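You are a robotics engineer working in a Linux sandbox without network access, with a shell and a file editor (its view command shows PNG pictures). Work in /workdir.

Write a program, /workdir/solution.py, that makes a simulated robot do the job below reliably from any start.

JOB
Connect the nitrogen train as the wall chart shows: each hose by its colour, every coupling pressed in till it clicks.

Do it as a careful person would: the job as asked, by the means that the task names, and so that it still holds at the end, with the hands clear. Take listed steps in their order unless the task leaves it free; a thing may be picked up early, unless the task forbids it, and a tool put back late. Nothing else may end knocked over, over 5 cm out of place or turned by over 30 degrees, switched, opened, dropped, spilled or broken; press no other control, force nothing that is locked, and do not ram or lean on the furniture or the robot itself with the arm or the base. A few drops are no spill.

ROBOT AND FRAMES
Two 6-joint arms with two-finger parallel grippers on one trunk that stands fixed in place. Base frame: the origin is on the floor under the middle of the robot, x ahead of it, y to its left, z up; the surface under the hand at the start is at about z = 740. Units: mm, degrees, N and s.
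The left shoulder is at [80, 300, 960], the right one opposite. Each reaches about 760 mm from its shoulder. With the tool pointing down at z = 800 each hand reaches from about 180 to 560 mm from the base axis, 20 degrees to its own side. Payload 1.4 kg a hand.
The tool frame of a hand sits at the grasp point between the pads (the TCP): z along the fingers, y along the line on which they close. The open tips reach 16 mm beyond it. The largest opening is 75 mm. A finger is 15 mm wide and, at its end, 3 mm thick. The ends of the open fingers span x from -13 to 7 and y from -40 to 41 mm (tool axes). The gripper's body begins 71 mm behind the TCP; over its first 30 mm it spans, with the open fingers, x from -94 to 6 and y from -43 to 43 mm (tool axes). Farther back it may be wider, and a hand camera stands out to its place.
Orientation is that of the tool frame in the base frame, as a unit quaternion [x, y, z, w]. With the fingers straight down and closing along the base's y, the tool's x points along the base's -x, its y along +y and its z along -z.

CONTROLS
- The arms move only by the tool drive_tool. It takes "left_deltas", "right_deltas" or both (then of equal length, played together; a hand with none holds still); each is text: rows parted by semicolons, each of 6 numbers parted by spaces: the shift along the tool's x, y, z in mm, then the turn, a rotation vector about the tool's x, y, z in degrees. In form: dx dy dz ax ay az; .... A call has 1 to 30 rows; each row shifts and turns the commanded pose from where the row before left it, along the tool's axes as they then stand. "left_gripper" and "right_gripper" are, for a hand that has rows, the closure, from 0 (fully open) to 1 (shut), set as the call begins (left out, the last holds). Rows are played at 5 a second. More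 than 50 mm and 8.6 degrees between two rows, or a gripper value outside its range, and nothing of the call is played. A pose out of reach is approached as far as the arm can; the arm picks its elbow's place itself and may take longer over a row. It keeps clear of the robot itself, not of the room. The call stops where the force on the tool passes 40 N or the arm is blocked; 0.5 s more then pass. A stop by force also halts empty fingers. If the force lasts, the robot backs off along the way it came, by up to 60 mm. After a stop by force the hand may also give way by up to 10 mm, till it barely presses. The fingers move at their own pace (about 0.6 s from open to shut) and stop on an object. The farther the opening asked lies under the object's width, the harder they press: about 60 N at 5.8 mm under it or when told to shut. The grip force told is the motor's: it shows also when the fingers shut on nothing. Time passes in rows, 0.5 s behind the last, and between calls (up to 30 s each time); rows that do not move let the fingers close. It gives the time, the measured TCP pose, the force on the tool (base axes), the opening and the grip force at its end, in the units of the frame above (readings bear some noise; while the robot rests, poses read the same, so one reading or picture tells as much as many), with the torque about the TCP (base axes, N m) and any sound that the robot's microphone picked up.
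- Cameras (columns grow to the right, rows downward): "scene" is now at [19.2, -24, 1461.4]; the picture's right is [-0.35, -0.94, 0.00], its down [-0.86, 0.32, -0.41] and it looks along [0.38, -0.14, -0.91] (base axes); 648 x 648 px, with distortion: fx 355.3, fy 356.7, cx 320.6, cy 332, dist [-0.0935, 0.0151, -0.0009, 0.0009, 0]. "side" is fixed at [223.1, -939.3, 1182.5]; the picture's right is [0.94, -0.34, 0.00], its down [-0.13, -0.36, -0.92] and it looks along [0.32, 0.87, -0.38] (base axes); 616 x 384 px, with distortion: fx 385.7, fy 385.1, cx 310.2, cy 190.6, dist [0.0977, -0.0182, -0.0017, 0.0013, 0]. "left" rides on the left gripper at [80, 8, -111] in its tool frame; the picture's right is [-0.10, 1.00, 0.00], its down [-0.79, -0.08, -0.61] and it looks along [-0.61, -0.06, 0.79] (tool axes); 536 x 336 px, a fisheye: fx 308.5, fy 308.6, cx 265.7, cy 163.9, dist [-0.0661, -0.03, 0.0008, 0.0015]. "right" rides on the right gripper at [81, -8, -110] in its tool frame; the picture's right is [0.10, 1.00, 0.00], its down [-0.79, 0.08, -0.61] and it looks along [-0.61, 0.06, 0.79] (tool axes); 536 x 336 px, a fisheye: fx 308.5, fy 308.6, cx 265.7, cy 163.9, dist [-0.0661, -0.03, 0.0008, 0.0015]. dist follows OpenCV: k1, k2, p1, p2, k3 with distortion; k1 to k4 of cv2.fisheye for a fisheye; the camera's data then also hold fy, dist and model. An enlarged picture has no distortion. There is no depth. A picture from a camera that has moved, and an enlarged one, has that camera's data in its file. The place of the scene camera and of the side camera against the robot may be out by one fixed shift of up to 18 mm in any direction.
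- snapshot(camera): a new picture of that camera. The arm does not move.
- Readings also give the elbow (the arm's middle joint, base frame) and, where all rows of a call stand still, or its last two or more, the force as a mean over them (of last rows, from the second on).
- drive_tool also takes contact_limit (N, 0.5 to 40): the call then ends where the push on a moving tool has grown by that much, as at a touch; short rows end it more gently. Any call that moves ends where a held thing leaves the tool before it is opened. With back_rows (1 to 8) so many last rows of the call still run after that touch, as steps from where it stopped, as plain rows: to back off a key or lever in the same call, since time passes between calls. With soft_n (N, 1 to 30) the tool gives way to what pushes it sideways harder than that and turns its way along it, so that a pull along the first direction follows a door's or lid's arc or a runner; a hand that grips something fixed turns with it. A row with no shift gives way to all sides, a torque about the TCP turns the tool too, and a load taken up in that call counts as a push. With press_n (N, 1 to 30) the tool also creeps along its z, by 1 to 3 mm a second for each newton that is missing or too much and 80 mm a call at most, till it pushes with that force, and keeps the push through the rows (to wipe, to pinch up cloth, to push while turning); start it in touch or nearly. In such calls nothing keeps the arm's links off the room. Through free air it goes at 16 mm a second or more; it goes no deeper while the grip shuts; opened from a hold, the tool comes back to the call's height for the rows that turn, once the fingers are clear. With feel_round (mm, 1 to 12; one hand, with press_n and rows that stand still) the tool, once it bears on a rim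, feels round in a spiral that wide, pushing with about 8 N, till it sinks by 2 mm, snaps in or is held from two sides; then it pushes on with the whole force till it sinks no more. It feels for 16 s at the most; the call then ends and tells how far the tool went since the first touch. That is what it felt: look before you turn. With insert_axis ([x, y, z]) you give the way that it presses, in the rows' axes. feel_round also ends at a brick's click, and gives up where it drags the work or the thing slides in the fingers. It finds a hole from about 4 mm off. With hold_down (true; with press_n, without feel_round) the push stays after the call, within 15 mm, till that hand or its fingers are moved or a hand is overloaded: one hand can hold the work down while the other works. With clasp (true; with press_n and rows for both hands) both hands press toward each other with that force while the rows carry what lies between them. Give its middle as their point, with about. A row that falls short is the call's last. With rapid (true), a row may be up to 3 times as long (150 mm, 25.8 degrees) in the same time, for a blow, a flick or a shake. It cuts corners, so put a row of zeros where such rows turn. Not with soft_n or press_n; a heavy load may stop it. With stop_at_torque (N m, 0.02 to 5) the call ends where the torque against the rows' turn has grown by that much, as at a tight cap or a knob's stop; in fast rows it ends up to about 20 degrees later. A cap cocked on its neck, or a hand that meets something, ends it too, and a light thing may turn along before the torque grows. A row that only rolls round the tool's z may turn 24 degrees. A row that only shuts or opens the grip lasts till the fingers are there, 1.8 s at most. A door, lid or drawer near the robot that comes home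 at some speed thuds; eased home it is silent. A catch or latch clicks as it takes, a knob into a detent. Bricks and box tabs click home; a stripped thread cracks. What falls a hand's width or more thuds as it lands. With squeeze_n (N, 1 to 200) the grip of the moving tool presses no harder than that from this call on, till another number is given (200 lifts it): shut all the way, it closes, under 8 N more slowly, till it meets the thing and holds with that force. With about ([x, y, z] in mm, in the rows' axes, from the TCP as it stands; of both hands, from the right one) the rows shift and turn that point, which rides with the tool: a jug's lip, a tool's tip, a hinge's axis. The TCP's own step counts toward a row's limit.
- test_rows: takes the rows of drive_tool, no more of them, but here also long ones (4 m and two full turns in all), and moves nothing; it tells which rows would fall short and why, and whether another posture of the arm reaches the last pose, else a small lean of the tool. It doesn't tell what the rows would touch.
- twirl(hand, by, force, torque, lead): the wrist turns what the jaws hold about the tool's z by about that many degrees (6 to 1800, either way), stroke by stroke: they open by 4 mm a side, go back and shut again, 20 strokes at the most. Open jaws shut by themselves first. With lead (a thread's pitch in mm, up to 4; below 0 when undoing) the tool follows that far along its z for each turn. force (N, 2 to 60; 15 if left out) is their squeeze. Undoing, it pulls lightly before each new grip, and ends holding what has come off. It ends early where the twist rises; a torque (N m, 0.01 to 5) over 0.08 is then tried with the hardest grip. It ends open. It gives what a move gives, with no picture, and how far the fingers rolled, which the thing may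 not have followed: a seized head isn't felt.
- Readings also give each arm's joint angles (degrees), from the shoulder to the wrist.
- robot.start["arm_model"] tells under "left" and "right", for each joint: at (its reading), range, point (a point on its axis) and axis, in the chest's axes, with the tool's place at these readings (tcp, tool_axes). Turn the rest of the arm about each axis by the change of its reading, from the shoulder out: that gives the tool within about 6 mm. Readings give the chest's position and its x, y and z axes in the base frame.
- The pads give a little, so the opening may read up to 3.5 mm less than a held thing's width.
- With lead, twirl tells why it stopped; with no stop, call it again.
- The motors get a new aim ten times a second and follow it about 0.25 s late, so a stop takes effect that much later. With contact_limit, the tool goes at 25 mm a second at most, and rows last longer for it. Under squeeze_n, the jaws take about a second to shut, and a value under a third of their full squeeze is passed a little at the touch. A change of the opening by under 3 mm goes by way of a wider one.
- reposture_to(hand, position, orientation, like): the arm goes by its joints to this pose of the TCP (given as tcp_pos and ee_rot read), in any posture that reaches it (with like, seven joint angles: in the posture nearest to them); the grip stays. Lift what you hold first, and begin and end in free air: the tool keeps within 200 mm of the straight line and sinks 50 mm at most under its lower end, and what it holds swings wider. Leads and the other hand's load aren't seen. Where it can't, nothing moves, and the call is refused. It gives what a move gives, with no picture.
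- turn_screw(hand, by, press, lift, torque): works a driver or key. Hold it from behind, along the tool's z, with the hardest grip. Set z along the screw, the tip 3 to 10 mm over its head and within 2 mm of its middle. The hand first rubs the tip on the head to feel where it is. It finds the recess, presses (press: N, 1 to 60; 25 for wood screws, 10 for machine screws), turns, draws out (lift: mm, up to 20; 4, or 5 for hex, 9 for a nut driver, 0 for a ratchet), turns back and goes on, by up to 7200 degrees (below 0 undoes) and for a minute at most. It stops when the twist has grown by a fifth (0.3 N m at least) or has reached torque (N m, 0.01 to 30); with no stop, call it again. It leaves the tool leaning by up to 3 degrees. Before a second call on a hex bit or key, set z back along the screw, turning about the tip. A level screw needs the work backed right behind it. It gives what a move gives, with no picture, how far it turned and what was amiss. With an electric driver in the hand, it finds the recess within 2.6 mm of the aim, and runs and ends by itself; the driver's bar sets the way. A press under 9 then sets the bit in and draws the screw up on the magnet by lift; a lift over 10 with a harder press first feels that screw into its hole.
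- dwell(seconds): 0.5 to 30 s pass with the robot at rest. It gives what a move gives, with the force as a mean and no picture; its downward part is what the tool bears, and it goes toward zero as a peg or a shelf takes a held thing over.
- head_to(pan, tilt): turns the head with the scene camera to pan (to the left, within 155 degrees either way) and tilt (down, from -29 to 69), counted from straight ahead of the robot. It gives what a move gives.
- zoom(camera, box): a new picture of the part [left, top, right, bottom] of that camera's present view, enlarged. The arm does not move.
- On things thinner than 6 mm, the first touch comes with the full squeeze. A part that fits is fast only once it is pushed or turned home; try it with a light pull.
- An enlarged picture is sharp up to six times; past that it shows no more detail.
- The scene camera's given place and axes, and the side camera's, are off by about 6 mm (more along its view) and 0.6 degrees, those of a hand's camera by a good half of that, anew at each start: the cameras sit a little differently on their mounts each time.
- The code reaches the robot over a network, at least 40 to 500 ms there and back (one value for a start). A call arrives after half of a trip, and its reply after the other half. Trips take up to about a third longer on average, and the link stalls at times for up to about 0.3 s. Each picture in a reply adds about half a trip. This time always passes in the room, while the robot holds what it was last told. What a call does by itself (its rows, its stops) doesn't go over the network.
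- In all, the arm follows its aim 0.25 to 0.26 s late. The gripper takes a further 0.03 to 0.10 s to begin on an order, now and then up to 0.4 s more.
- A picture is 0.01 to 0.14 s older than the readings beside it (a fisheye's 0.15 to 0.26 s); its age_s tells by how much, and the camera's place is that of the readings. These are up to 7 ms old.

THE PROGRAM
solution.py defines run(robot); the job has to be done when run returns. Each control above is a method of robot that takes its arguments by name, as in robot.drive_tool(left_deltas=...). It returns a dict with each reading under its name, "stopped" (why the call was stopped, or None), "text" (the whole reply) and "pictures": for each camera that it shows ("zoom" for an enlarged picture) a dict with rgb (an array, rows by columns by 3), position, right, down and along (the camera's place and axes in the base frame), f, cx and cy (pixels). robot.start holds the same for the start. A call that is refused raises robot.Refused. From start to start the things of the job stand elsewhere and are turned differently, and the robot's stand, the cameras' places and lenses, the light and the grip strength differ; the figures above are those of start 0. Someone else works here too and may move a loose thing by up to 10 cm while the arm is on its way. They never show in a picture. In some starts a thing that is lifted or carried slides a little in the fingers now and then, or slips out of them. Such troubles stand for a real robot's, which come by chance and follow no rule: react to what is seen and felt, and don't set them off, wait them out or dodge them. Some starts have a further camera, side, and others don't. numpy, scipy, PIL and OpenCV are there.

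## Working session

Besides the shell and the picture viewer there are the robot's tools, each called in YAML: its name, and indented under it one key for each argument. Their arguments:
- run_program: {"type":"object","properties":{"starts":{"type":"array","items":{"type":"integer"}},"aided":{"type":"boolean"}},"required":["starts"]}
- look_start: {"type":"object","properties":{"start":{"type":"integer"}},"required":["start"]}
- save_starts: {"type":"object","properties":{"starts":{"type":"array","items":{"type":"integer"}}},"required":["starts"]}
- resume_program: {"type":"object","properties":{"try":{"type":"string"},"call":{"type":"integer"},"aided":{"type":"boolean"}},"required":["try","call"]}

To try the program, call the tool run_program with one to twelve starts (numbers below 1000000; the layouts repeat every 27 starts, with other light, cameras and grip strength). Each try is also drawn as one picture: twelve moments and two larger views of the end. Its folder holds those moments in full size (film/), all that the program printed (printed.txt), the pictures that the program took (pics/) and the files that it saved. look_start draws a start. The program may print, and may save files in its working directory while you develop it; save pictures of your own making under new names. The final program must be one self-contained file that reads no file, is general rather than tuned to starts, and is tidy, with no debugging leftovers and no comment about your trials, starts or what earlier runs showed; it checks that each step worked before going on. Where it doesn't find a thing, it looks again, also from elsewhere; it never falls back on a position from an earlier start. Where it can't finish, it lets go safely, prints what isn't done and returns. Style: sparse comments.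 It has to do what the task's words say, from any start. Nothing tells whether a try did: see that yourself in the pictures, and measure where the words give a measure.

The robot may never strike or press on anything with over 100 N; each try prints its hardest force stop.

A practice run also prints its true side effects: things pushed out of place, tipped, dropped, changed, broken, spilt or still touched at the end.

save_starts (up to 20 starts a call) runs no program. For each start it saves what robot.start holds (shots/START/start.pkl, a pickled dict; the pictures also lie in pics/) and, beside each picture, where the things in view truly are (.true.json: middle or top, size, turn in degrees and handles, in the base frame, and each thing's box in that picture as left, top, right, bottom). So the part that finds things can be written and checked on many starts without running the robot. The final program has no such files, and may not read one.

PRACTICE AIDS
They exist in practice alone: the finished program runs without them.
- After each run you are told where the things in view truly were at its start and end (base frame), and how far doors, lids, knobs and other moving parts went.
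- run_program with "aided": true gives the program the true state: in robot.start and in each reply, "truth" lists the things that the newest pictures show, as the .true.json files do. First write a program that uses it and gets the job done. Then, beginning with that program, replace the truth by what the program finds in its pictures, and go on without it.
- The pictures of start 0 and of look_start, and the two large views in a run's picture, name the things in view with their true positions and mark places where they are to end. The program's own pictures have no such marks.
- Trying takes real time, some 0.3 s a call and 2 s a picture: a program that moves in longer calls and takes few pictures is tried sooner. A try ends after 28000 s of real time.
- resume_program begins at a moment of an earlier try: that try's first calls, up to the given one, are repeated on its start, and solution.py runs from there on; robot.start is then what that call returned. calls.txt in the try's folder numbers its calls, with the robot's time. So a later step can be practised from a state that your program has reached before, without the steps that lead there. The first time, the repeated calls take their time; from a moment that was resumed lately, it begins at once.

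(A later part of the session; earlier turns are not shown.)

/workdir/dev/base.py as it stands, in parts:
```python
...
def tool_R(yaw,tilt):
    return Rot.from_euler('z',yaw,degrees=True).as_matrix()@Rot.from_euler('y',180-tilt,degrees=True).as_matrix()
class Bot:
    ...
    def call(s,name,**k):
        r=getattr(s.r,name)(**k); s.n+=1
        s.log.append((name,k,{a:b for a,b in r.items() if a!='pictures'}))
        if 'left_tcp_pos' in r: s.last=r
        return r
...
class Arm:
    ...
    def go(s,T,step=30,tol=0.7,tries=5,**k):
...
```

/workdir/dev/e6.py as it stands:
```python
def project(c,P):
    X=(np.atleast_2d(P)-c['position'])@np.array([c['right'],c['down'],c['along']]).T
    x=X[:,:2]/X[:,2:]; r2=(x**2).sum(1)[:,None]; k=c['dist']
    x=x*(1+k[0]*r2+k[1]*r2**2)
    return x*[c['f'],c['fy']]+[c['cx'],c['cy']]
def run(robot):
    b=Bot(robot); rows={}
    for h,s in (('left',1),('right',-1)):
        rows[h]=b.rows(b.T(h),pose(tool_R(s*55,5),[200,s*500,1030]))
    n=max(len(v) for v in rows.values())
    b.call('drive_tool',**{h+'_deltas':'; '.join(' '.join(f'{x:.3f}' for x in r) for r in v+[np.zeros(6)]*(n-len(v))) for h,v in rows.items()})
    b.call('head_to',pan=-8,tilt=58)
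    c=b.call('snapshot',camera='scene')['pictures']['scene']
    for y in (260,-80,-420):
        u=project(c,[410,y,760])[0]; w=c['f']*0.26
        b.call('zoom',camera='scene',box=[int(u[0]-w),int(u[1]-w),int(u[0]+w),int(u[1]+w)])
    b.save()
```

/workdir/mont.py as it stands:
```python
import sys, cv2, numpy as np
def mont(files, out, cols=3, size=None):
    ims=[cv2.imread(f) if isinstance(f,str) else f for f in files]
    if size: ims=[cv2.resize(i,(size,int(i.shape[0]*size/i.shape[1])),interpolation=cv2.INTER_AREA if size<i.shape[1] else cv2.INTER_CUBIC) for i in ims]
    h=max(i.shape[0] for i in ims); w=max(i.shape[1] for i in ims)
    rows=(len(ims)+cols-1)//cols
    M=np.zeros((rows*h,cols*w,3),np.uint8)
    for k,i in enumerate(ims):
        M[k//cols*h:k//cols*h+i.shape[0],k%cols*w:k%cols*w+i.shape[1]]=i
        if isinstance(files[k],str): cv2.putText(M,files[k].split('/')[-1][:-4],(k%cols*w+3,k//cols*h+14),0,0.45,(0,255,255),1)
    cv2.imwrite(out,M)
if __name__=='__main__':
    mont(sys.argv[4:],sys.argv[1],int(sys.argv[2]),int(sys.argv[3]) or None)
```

View /workdir/v/a.png

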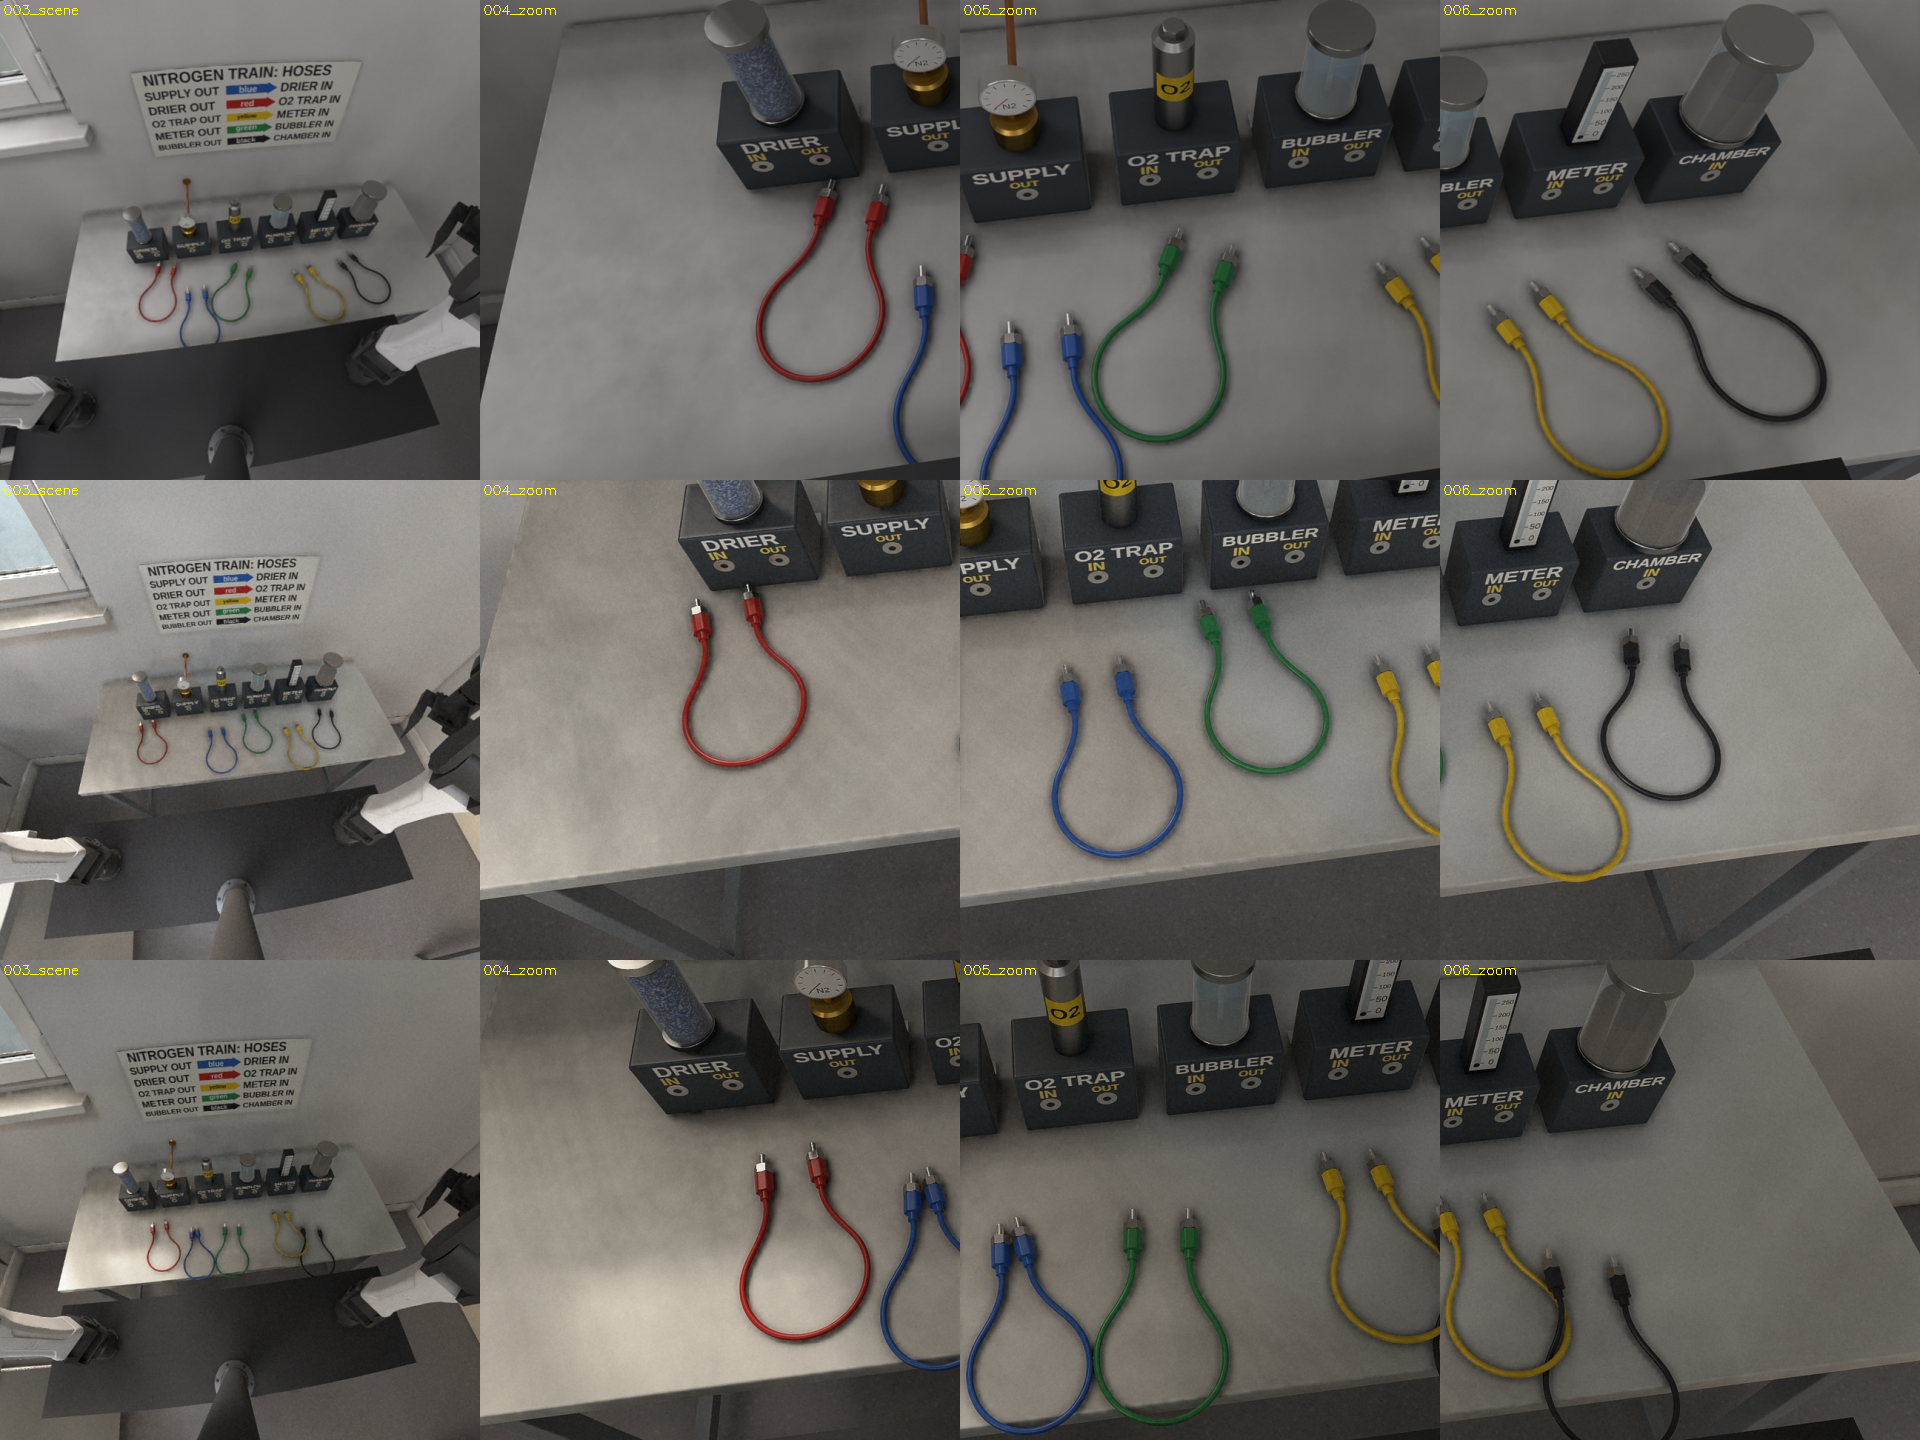

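```bash
cd /workdir; mkdir -p src; cat > src/a_geom.py <<'EOF'
import cv2
import numpy as np
from scipy import ndimage
from scipy.optimize import least_squares
from scipy.spatial.transform import Rotation

TABLE = 740.0
UP = np.array([0.0, 0.0, 1.0])


def pose(R, p):
    T = np.eye(4)
    T[:3, :3], T[:3, 3] = R, p
    return T


def rot(vec):
    """Rotation matrix of a rotation vector in degrees."""
    return cv2.Rodrigues(np.radians(np.asarray(vec, float)))[0]


def rotvec(R):
    return Rotation.from_matrix(R).as_rotvec(degrees=True)


def inv(T):
    return pose(T[:3, :3].T, -T[:3, :3].T @ T[:3, 3])


def apply(T, points):
    return np.asarray(points, float) @ T[:3, :3].T + T[:3, 3]


def unit(v):
    return v / np.linalg.norm(v, axis=-1, keepdims=True)


def nudged(T, d):
    """T shifted by d[:3] and turned about its own origin by d[3:], both in the outer axes."""
    return pose(rot(d[3:]) @ T[:3, :3], T[:3, 3] + d[:3])


def gap(A, B):
    """The nudge that takes pose A to pose B."""
    return np.r_[B[:3, 3] - A[:3, 3], rotvec(B[:3, :3] @ A[:3, :3].T)]


def wrap(angle):
    return (angle + 180) % 360 - 180


class View:
    """A picture with its camera; T is the camera's pose, which a better estimate may replace."""

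    def __init__(self, data):
        self.rgb = np.ascontiguousarray(data["rgb"])
        self.h, self.w = self.rgb.shape[:2]
        axes = np.array([data["right"], data["down"], data["along"]], float).T
        self.T = pose(Rotation.from_matrix(axes).as_matrix(), data["position"])
        self.f = np.array([data["f"], data.get("fy", data["f"])])
        self.c = np.array([data["cx"], data["cy"]])
        self.dist = data.get("dist")
        self.fisheye = data.get("model") == "fisheye"

    def pixels(self, X):
        """Pixels of points given in the camera's own axes."""
        if self.fisheye:
            r = np.maximum(np.hypot(X[..., 0], X[..., 1]), 1e-9)
            t = np.minimum(np.arctan2(r, X[..., 2]), 1.35)
            k = self.dist
            t2 = t * t
            x = X[..., :2] * (t * (1 + t2 * (k[0] + t2 * (k[1] + t2 * (k[2] + t2 * k[3])))) / r)[..., None]
        else:
            x = X[..., :2] / np.maximum(X[..., 2:], 1e-3)
            if self.dist is not None:
                r2 = np.minimum((x * x).sum(-1, keepdims=True), 2.0)
                x = x * (1 + self.dist[0] * r2 + self.dist[1] * r2 * r2)
        return x * self.f + self.c

    def project(self, points, T=None):
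        return self.pixels(apply(inv(self.T if T is None else T), points))

    def inside(self, uv, margin=1):
        return ((uv[..., 0] >= margin) & (uv[..., 0] <= self.w - 1 - margin)
                & (uv[..., 1] >= margin) & (uv[..., 1] <= self.h - 1 - margin))

    def sample(self, uv, image=None):
        image = self.rgb if image is None else image
        return cv2.remap(image, uv.astype(np.float32), None, cv2.INTER_LINEAR, borderMode=cv2.BORDER_REPLICATE)


def mosaic(views, points):
    """The views' colours at a grid of points, each from the view that has it most central."""
    out = np.zeros(points.shape[:2] + (3,), np.uint8)
    best = np.zeros(points.shape[:2])
    for view in views:
        uv = view.project(points)
        depth = np.minimum(np.minimum(uv[..., 0], view.w - 1 - uv[..., 0]),
                           np.minimum(uv[..., 1], view.h - 1 - uv[..., 1]))
        take = depth > best
        out[take] = view.sample(uv)[take]
        best[take] = depth[take]
    return out, best > 0


def grid(origin, across, down, width, height):
    u, v = np.meshgrid(np.arange(width), np.arange(height))
    return origin + u[..., None] * np.asarray(across, float) + v[..., None] * np.asarray(down, float)


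def on_level(eye, points, z):
    """Where the rays from the eye through the points meet the height z."""
    d = points - eye
    return eye + d * ((z - eye[2]) / d[..., 2])[..., None]
EOF
cat > dev/io.py <<'EOF'
import json, glob, pickle, os, time
np.set_printoptions(precision=2,suppress=True,linewidth=200)
def load(f):
    d=json.load(open(f[:-4]+'.json')); d['rgb']=cv2.imread(f)[...,::-1]; return View(d)
def truth(s):
    t={}
    for cn in ('scene','left','right','side'):
        f=f'/workdir/shots/{s%27}/pics/000_{cn}.true.json'
        if os.path.exists(f):
            for x in json.load(open(f))['things']:
                if 'coupling' in x['name']: t[(x['name'].split()[0],)+tuple(x['centre'])]=x['yaw']+90
    return [(k[0],np.array(k[1:]),v) for k,v in t.items()]
def save(name,im): cv2.imwrite('/workdir/v/'+name+'.png',im[...,::-1] if im.ndim==3 else im)
EOF
cat > dev/t1.py <<'EOF'
exec(open('/workdir/src/a_geom.py').read()); exec(open('/workdir/dev/io.py').read())
def ring_template(s,ro=10,ri=3.75,pad=13):
    n=int(pad/s); r=np.hypot(*np.meshgrid(np.arange(-n,n+1),np.arange(-n,n+1)))*s
    return (np.clip((ro-r)/s+.5,0,1)*np.clip((r-ri)/s+.5,0,1)).astype(np.float32)
ims=[]
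for d in sorted(glob.glob('/workdir/runs/013_*'),key=lambda d:int(d.split('start')[1])):
    V=[load(f) for f in sorted(glob.glob(d+'/pics/*zoom.png'))]; eye=V[0].T[:3,3]
    x0=500
    for it in range(2):
        P=grid(np.array([x0,520,980 if it==0 else 840.]),[0,-.5,0],[0,0,-.5],2400,720 if it==0 else 220)
        im,ok=mosaic(V,P); g=im.min(2).astype(np.float32)
        t=ring_template(.5); m=cv2.matchTemplate(g,t,cv2.TM_CCOEFF_NORMED); n=t.shape[0]//2
        pk=np.argwhere((m==ndimage.maximum_filter(m,31))&(m>0.55))
        sc=m[tuple(pk.T)]; o=np.argsort(-sc); 
        Q=on_level(eye,P[pk[o,0]+n,pk[o,1]+n],782.)
        x0=np.median(Q[:10,0])
    q=Q[:10][np.argsort(-Q[:10,1])]
    print(d[-7:],sc[o][[0,9]],sc[o][10:12],'x',q[:,0].round(0),'dy',-np.diff(q[:,1]).round(1),'y0',q[0,1].round())
    k=int((520-q[0,1]-40)*2); ims.append(im[:,k:k+1640])
save('a',np.vstack(ims[:5]))
EOF
python3 dev/t1.py
```

```text
_start0 [0.94 0.92] [0.58] x [466. 466. 465. 465. 465. 465. 465. 464. 464. 464.] dy [ 52.6 109.2 109.6  52.   82.9  52.   82.7  51.9 108. ] y0 229.0
_start1 [0.96 0.93] [0.58] x [509. 510. 510. 511. 511. 512. 512. 512. 513. 513.] dy [ 52.6 110.4 110.7  52.4  84.   52.6  84.3  52.8 110.4] y0 324.0
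_start2 [0.91 0.83] [] x [523. 523. 521. 520. 519. 519. 518. 517. 517. 515.] dy [ 51.4 107.7 107.3  51.7  82.   51.3  82.6  51.5 108. ] y0 344.0
_start4 [0.89 0.85] [] x [471. 471. 471. 470. 470. 470. 470. 470. 469. 469.] dy [ 50.9 106.9 106.7  51.1  81.5  50.9  81.3  50.8 107.3] y0 366.0
_start5 [0.93 0.89] [] x [558. 558. 557. 557. 557. 557. 556. 556. 556. 556.] dy [ 52.9 110.4 110.2  52.6  83.5  52.4  84.   52.3 110.1] y0 276.0Traceback (most recent call last):
  File "/workdir/dev/t1.py", line 18, in <module>
    print(d[-7:],sc[o][[0,9]],sc[o][10:12],'x',q[:,0].round(0),'dy',-np.diff(q[:,1]).round(1),'y0',q[0,1].round())
                 ~~~~~^^^^^^^
IndexError: index 9 is out of bounds for axis 0 with size 9
```

View /workdir/v/a.png

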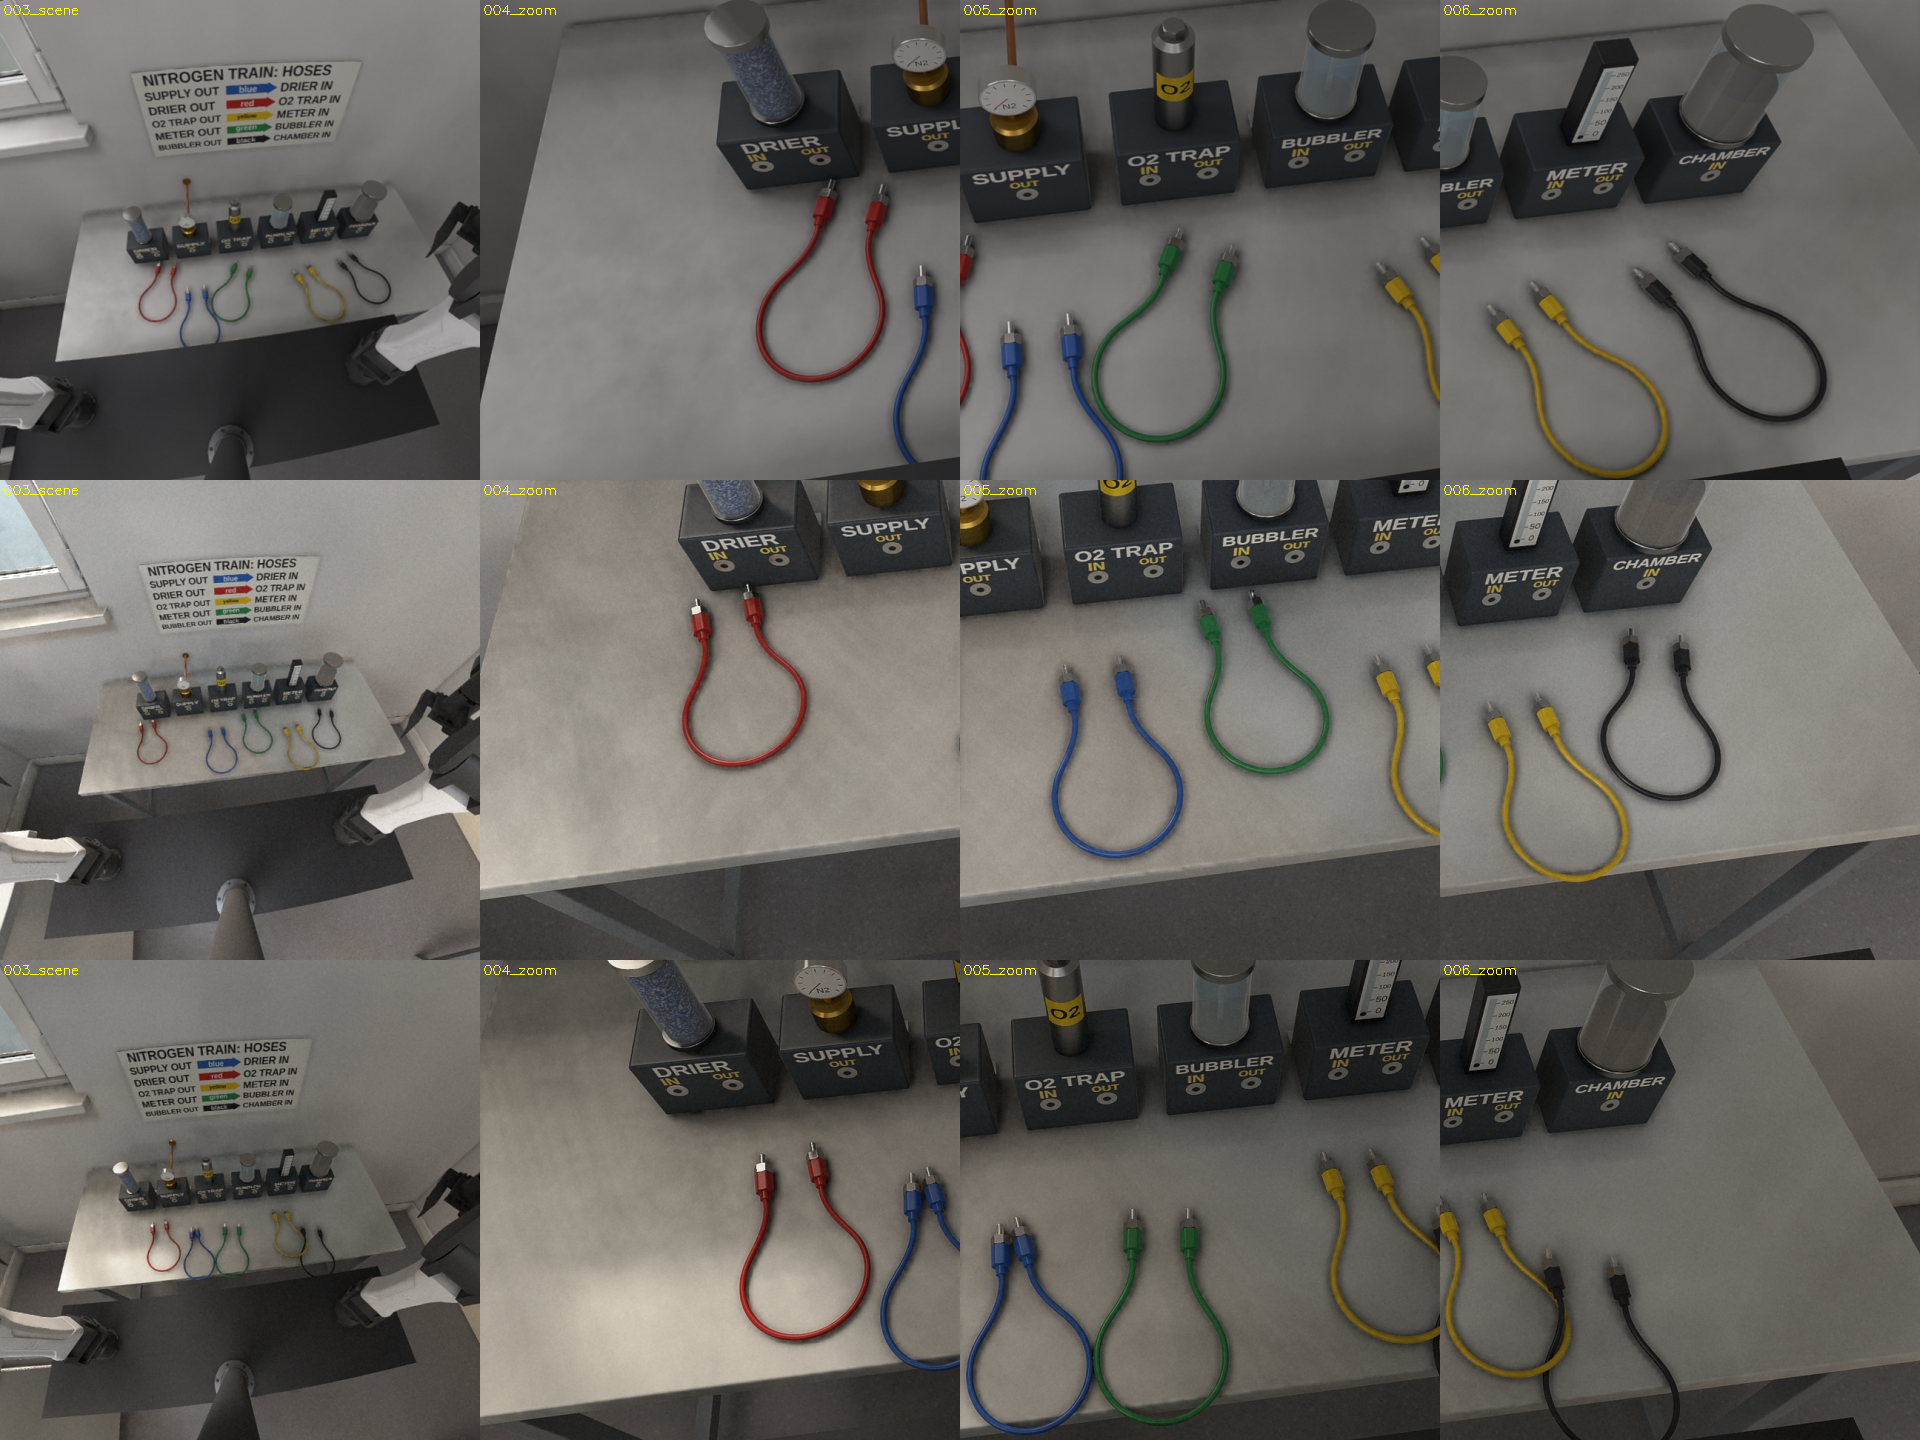

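```bash
cd /workdir; sed -i 's/sc\[o\]\[\[0,9\]\]/sc[o][:10].min(),len(sc)/' dev/t1.py; sed -i 's/k=int((520-q\[0,1\]-40)\*2); ims.append(im\[:,k:k+1640\])/k=int((520-q[0,1]-40)*2); ims.append(cv2.resize(im[:,max(k,0):k+1640],(1640,220)))/' dev/t1.py; python3 dev/t1.py | tail -7
```

```text
_start6 0.7166901 9 [] x [502. 502. 503. 503. 503. 503. 503. 503. 503.] dy [161.4 108.8  52.   83.5  52.   83.1  51.9 109.2] y0 419.0
_start8 0.90006363 10 [] x [467. 468. 468. 469. 469. 470. 471. 471. 472. 473.] dy [ 51.7 108.1 108.4  51.4  83.   51.6  82.9  51.8 109.2] y0 321.0
start11 0.8841286 11 [0.55] x [565. 565. 564. 563. 563. 563. 562. 561. 561. 560.] dy [ 53.5 111.2 110.9  53.1  84.   52.9  84.1  52.7 110.1] y0 273.0
start16 0.87976205 10 [] x [453. 453. 454. 455. 455. 455. 456. 456. 457. 458.] dy [ 51.1 106.9 106.7  51.   81.2  51.2  81.1  51.4 106.9] y0 213.0
start19 0.8766142 10 [] x [519. 518. 517. 516. 516. 515. 515. 514. 514. 513.] dy [ 52.3 108.5 108.5  51.6  82.5  51.8  82.6  52.2 108.8] y0 313.0
start20 0.8813808 10 [] x [556. 556. 556. 555. 555. 554. 554. 553. 553. 552.] dy [ 52.4 109.6 109.4  51.6  82.5  51.4  82.3  50.7 106.7] y0 267.0
start21 0.87963617 10 [] x [455. 455. 455. 455. 455. 455. 455. 455. 455. 455.] dy [ 52.  109.1 108.6  52.   83.   52.5  83.   52.  109.5] y0 322.0
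```

View /workdir/v/a.png

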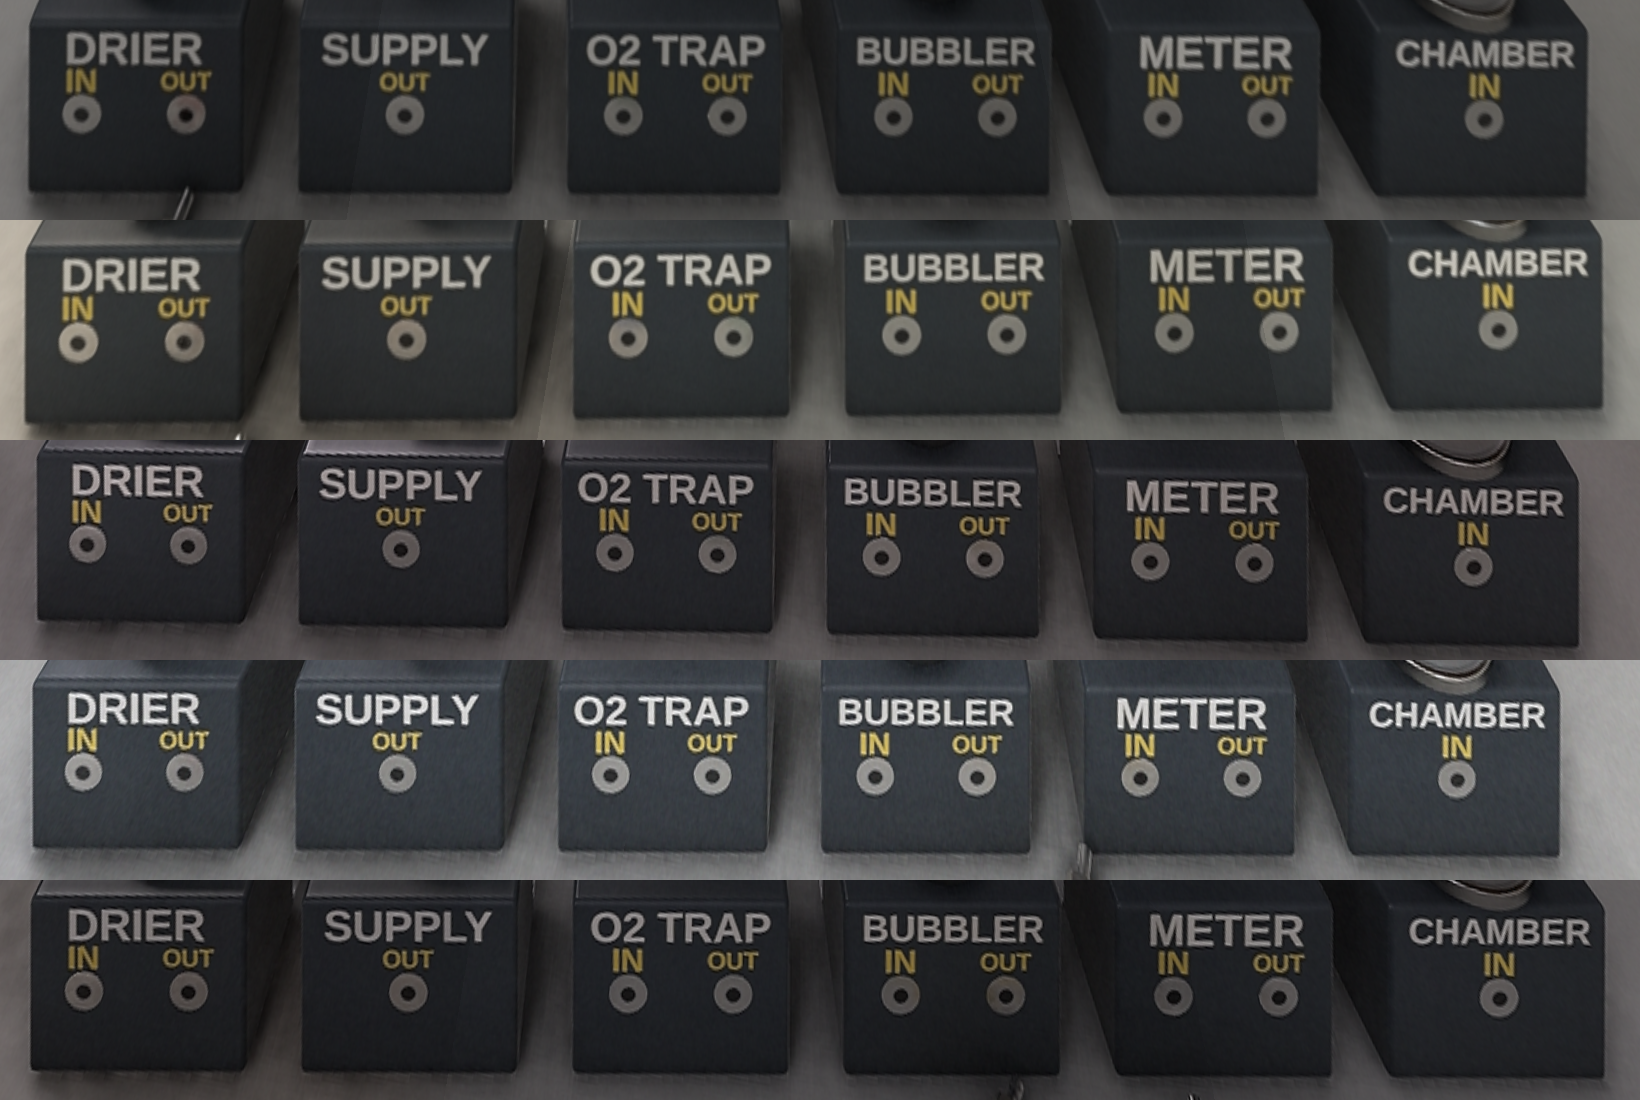

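```bash
cd /workdir; cat > dev/e7.py <<'EOF'
def run(robot):
    b=Bot(robot); st=robot.start
    s=int(__import__('os').getcwd().split('start')[-1]); X,Y={0:(460,213),5:(556,276),6:(503,419)}[s]
    A={h:Arm(b,h,st) for h in ('left','right')}
    rng=np.random.default_rng(s)
    for h,sg in (('left',1),('right',-1)): A[h].go(pose(tool_R(sg*45,5),[210,sg*460,1030]),tries=1)
    b.call('head_to',pan=-8,tilt=58)
    c=b.call('snapshot',camera='scene')['pictures']['scene']
    for y in (Y-60,Y-350,Y-640):
        u=project(c,[X-70,y,760])[0]; w=c['f']*0.23
        b.call('zoom',camera='scene',box=[int(u[0]-w),int(u[1]-w),int(u[0]+w),int(u[1]+w)])
    for h,sg in (('left',1),('right',-1)):
        A[h].go(pose(tool_R(0,30),[380,sg*300,950]),tries=1,grip=0.5)
        for i in range(12):
            y=sg*(rng.uniform(0,380)); y=np.clip(y,Y-730,Y+30)
            yaw=rng.uniform(-45,45) if i%3 else 0; tilt=42 if i%4 else 25
            x=rng.uniform(350,X-(60 if tilt==42 and yaw==0 else 105)); z=rng.uniform(800,860)
            r=A[h].go(pose(tool_R(yaw,tilt),[x,y,z]),tries=1)
            b.call('snapshot',camera=h)
        A[h].go(pose(tool_R(0,30),[380,sg*300,950]),tries=1)
        A[h].go(pose(tool_R(sg*45,5),[210,sg*460,1030]),tries=1)
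    b.save()
EOF
(cat dev/base.py; sed -n 1,5p dev/e6.py; cat dev/e7.py) | sed "s/^            print('  '.*$//" > solution.py; python3 mont.py v/a.png 2 0 runs/013_start6/pics/004_zoom.png runs/013_start6/pics/003_scene.png
```

```text
(no output)
```

run_program:
  starts: [0,5,6]
  aided: true

```text
start 0: the program ran to its end; ended at 76 s after 61 calls; force stops 0; side effects: none; picture: runs/014_start0/film.png
truly, at the start (base frame, mm): blue hose middle [230.0, 51.0, 743.0]; blue coupling middle [332.0, 77.0, 747.0], turned -90.0 degrees; blue coupling middle [332.0, 27.0, 747.0], turned -89.0 degrees; red hose middle [329.0, 166.0, 743.0]; red coupling middle [434.0, 165.0, 747.0], turned -105.0 degrees; red coupling middle [421.0, 116.0, 747.0], turned -105.0 degrees; yellow hose middle [261.0, -318.0, 743.0]; yellow coupling middle [346.0, -256.0, 747.0], turned -68.0 degrees; yellow coupling middle [364.0, -303.0, 747.0], turned -68.0 degrees; green hose middle [301.0, -46.0, 743.0]; green coupling middle [404.0, -68.0, 747.0], turned -116.0 degrees; green coupling middle [381.0, -113.0, 747.0], turned -116.0 degrees; black hose middle [287.0, -476.0, 743.0]; black coupling middle [366.0, -407.0, 747.0], turned -63.0 degrees; black coupling middle [389.0, -452.0, 747.0], turned -62.0 degrees
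truly, at the end (base frame, mm): blue hose middle [230.0, 51.0, 743.0]; blue coupling middle [332.0, 77.0, 747.0], turned -90.0 degrees; blue coupling middle [332.0, 27.0, 747.0], turned -89.0 degrees; red hose middle [329.0, 166.0, 743.0]; red coupling middle [434.0, 165.0, 747.0], turned -105.0 degrees; red coupling middle [421.0, 116.0, 747.0], turned -105.0 degrees; yellow hose middle [261.0, -318.0, 743.0]; yellow coupling middle [346.0, -256.0, 747.0], turned -68.0 degrees; yellow coupling middle [364.0, -303.0, 747.0], turned -68.0 degrees; green hose middle [301.0, -46.0, 743.0]; green coupling middle [404.0, -68.0, 747.0], turned -116.0 degrees; green coupling middle [381.0, -113.0, 747.0], turned -116.0 degrees; black hose middle [287.0, -476.0, 743.0]; black coupling middle [366.0, -407.0, 747.0], turned -63.0 degrees; black coupling middle [389.0, -452.0, 747.0], turned -62.0 degrees; funnel middle [-60.0, 690.0, 962.0], turned -160.0 degrees

start 5: the program ran to its end; ended at 70 s after 61 calls; force stops 0; side effects: none; picture: runs/014_start5/film.png
truly, at the start (base frame, mm): blue hose middle [391.0, 27.0, 743.0]; blue coupling middle [483.0, 76.0, 747.0], turned -76.0 degrees; blue coupling middle [495.0, 27.0, 747.0], turned -76.0 degrees; red hose middle [370.0, 266.0, 743.0]; red coupling middle [465.0, 222.0, 747.0], turned -129.0 degrees; red coupling middle [433.0, 183.0, 747.0], turned -129.0 degrees; yellow hose middle [430.0, -153.0, 749.0]; yellow coupling middle [534.0, -183.0, 747.0], turned -125.0 degrees; yellow coupling middle [505.0, -224.0, 747.0], turned -125.0 degrees; green hose middle [381.0, -140.0, 743.0]; green coupling middle [454.0, -65.0, 747.0], turned -58.0 degrees; green coupling middle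 [481.0, -107.0, 747.0], turned -58.0 degrees; black hose middle [420.0, -291.0, 743.0]; black coupling middle [524.0, -278.0, 747.0], turned -97.0 degrees; black coupling middle [518.0, -327.0, 747.0], turned -97.0 degrees
truly, at the end (base frame, mm): blue hose middle [391.0, 27.0, 743.0]; blue coupling middle [483.0, 76.0, 747.0], turned -76.0 degrees; blue coupling middle [495.0, 27.0, 747.0], turned -76.0 degrees; red hose middle [370.0, 266.0, 743.0]; red coupling middle [465.0, 222.0, 747.0], turned -129.0 degrees; red coupling middle [433.0, 183.0, 747.0], turned -129.0 degrees; yellow hose middle [430.0, -153.0, 749.0]; yellow coupling middle [534.0, -183.0, 747.0], turned -125.0 degrees; yellow coupling middle [505.0, -224.0, 747.0], turned -125.0 degrees; green hose middle [381.0, -140.0, 743.0]; green coupling middle [454.0, -65.0, 747.0], turned -58.0 degrees; green coupling middle [481.0, -107.0, 747.0], turned -58.0 degrees; black hose middle [420.0, -291.0, 743.0]; black coupling middle [524.0, -278.0, 747.0], turned -97.0 degrees; black coupling middle [518.0, -327.0, 747.0], turned -97.0 degrees; funnel middle [40.0, 740.0, 962.0], turned -160.0 degrees

start 6: the program ran to its end; ended at 84 s after 61 calls; force stops 0; side effects: none; picture: runs/014_start6/film.png
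truly, at the start (base frame, mm): blue hose middle [335.0, 160.0, 751.0]; blue coupling middle [425.0, 221.0, 747.0], turned -69.0 degrees; blue coupling middle [443.0, 174.0, 747.0], turned -69.0 degrees; red hose middle [318.0, 322.0, 743.0]; red coupling middle [399.0, 389.0, 747.0], turned -64.0 degrees; red coupling middle [420.0, 344.0, 747.0], turned -64.0 degrees; yellow hose middle [240.0, -107.0, 745.0]; yellow coupling middle [339.0, -62.0, 747.0], turned -77.0 degrees; yellow coupling middle [339.0, -111.0, 748.0], turned -78.0 degrees; green hose middle [263.0, 145.0, 743.0]; green coupling middle [364.0, 115.0, 747.0], turned -121.0 degrees; green coupling middle [338.0, 72.0, 747.0], turned -121.0 degrees; black hose middle [297.0, -179.0, 743.0]; black coupling middle [393.0, -220.0, 747.0], turned -127.0 degrees; black coupling middle [363.0, -260.0, 747.0], turned -127.0 degrees
truly, at the end (base frame, mm): blue hose middle [335.0, 160.0, 751.0]; blue coupling middle [425.0, 221.0, 747.0], turned -69.0 degrees; blue coupling middle [443.0, 174.0, 747.0], turned -69.0 degrees; red hose middle [318.0, 322.0, 743.0]; red coupling middle [399.0, 389.0, 747.0], turned -64.0 degrees; red coupling middle [420.0, 344.0, 747.0], turned -64.0 degrees; yellow hose middle [240.0, -107.0, 745.0]; yellow coupling middle [339.0, -62.0, 747.0], turned -77.0 degrees; yellow coupling middle [339.0, -111.0, 748.0], turned -78.0 degrees; green hose middle [263.0, 145.0, 743.0]; green coupling middle [364.0, 115.0, 747.0], turned -121.0 degrees; green coupling middle [338.0, 72.0, 747.0], turned -121.0 degrees; black hose middle [297.0, -179.0, 743.0]; black coupling middle [393.0, -220.0, 747.0], turned -127.0 degrees; black coupling middle [363.0, -260.0, 747.0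], turned -127.0 degrees
RESYNC {'time': 0.9, 'left hand out of reach, approached as far as the arm can': 'row 1 (row 1: joint 4 at its end (1 is at the shoulder); short by 28.0 mm and 6.0 degrees)'}
```

View /workdir/v/a.png

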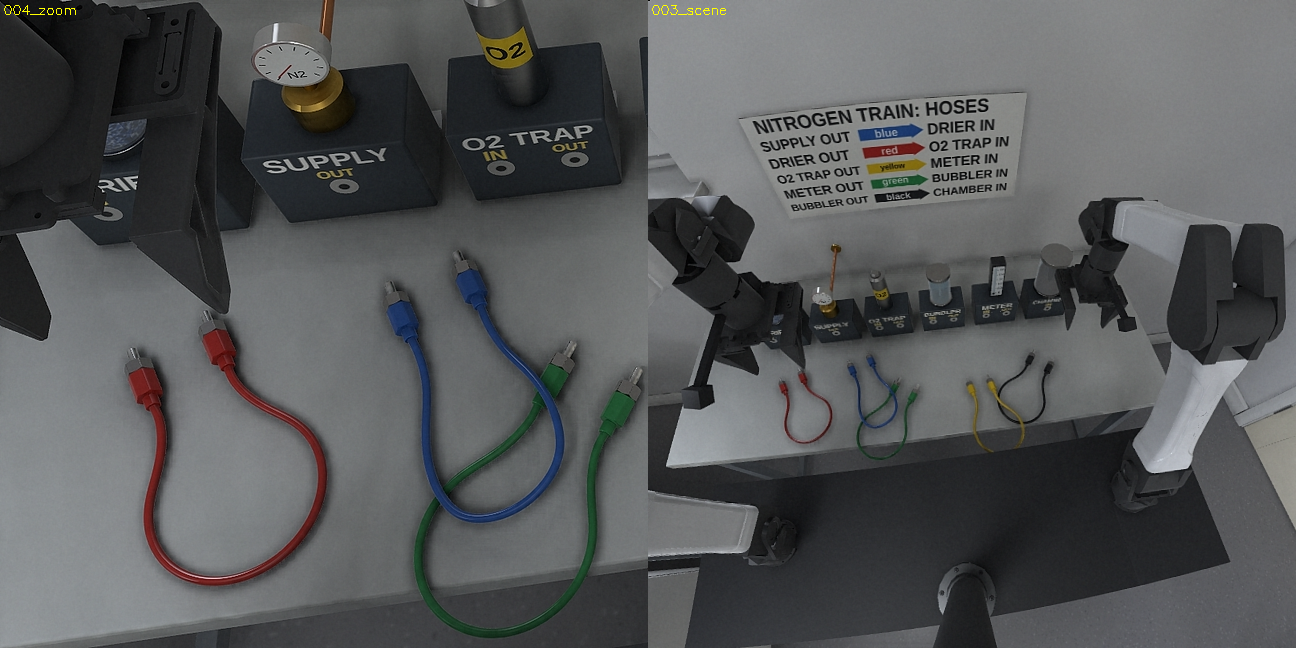

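```bash
cd /workdir; ls . src dev; ls runs | tail -4; ls runs/014_start0/pics | grep png | tr '\n' ' '
```

```text
.:
dev
last.sh
m1.py
mont.py
pics
runs
shots
show.sh
solution.py
src
start0
v

dev:
base.py
e1.py
e2.py
e3.py
e4.py
e5.py
e6.py
e7.py
io.py
stiff.py
t1.py

src:
a_geom.py
013_start8
014_start0
014_start5
014_start6
000_left.png 000_right.png 000_scene.png 000_side.png 005_scene.png 006_zoom.png 007_zoom.png 008_zoom.png 012_left.png 014_left.png 017_left.png 019_left.png 022_left.png 024_left.png 026_left.png 029_left.png 031_left.png 033_left.png 036_left.png 038_left.png 044_right.png 047_right.png 049_right.png 052_right.png 054_right.png 057_right.png 059_right.png 061_right.png 064_right.png 066_right.png 068_right.png 071_right.png 
```

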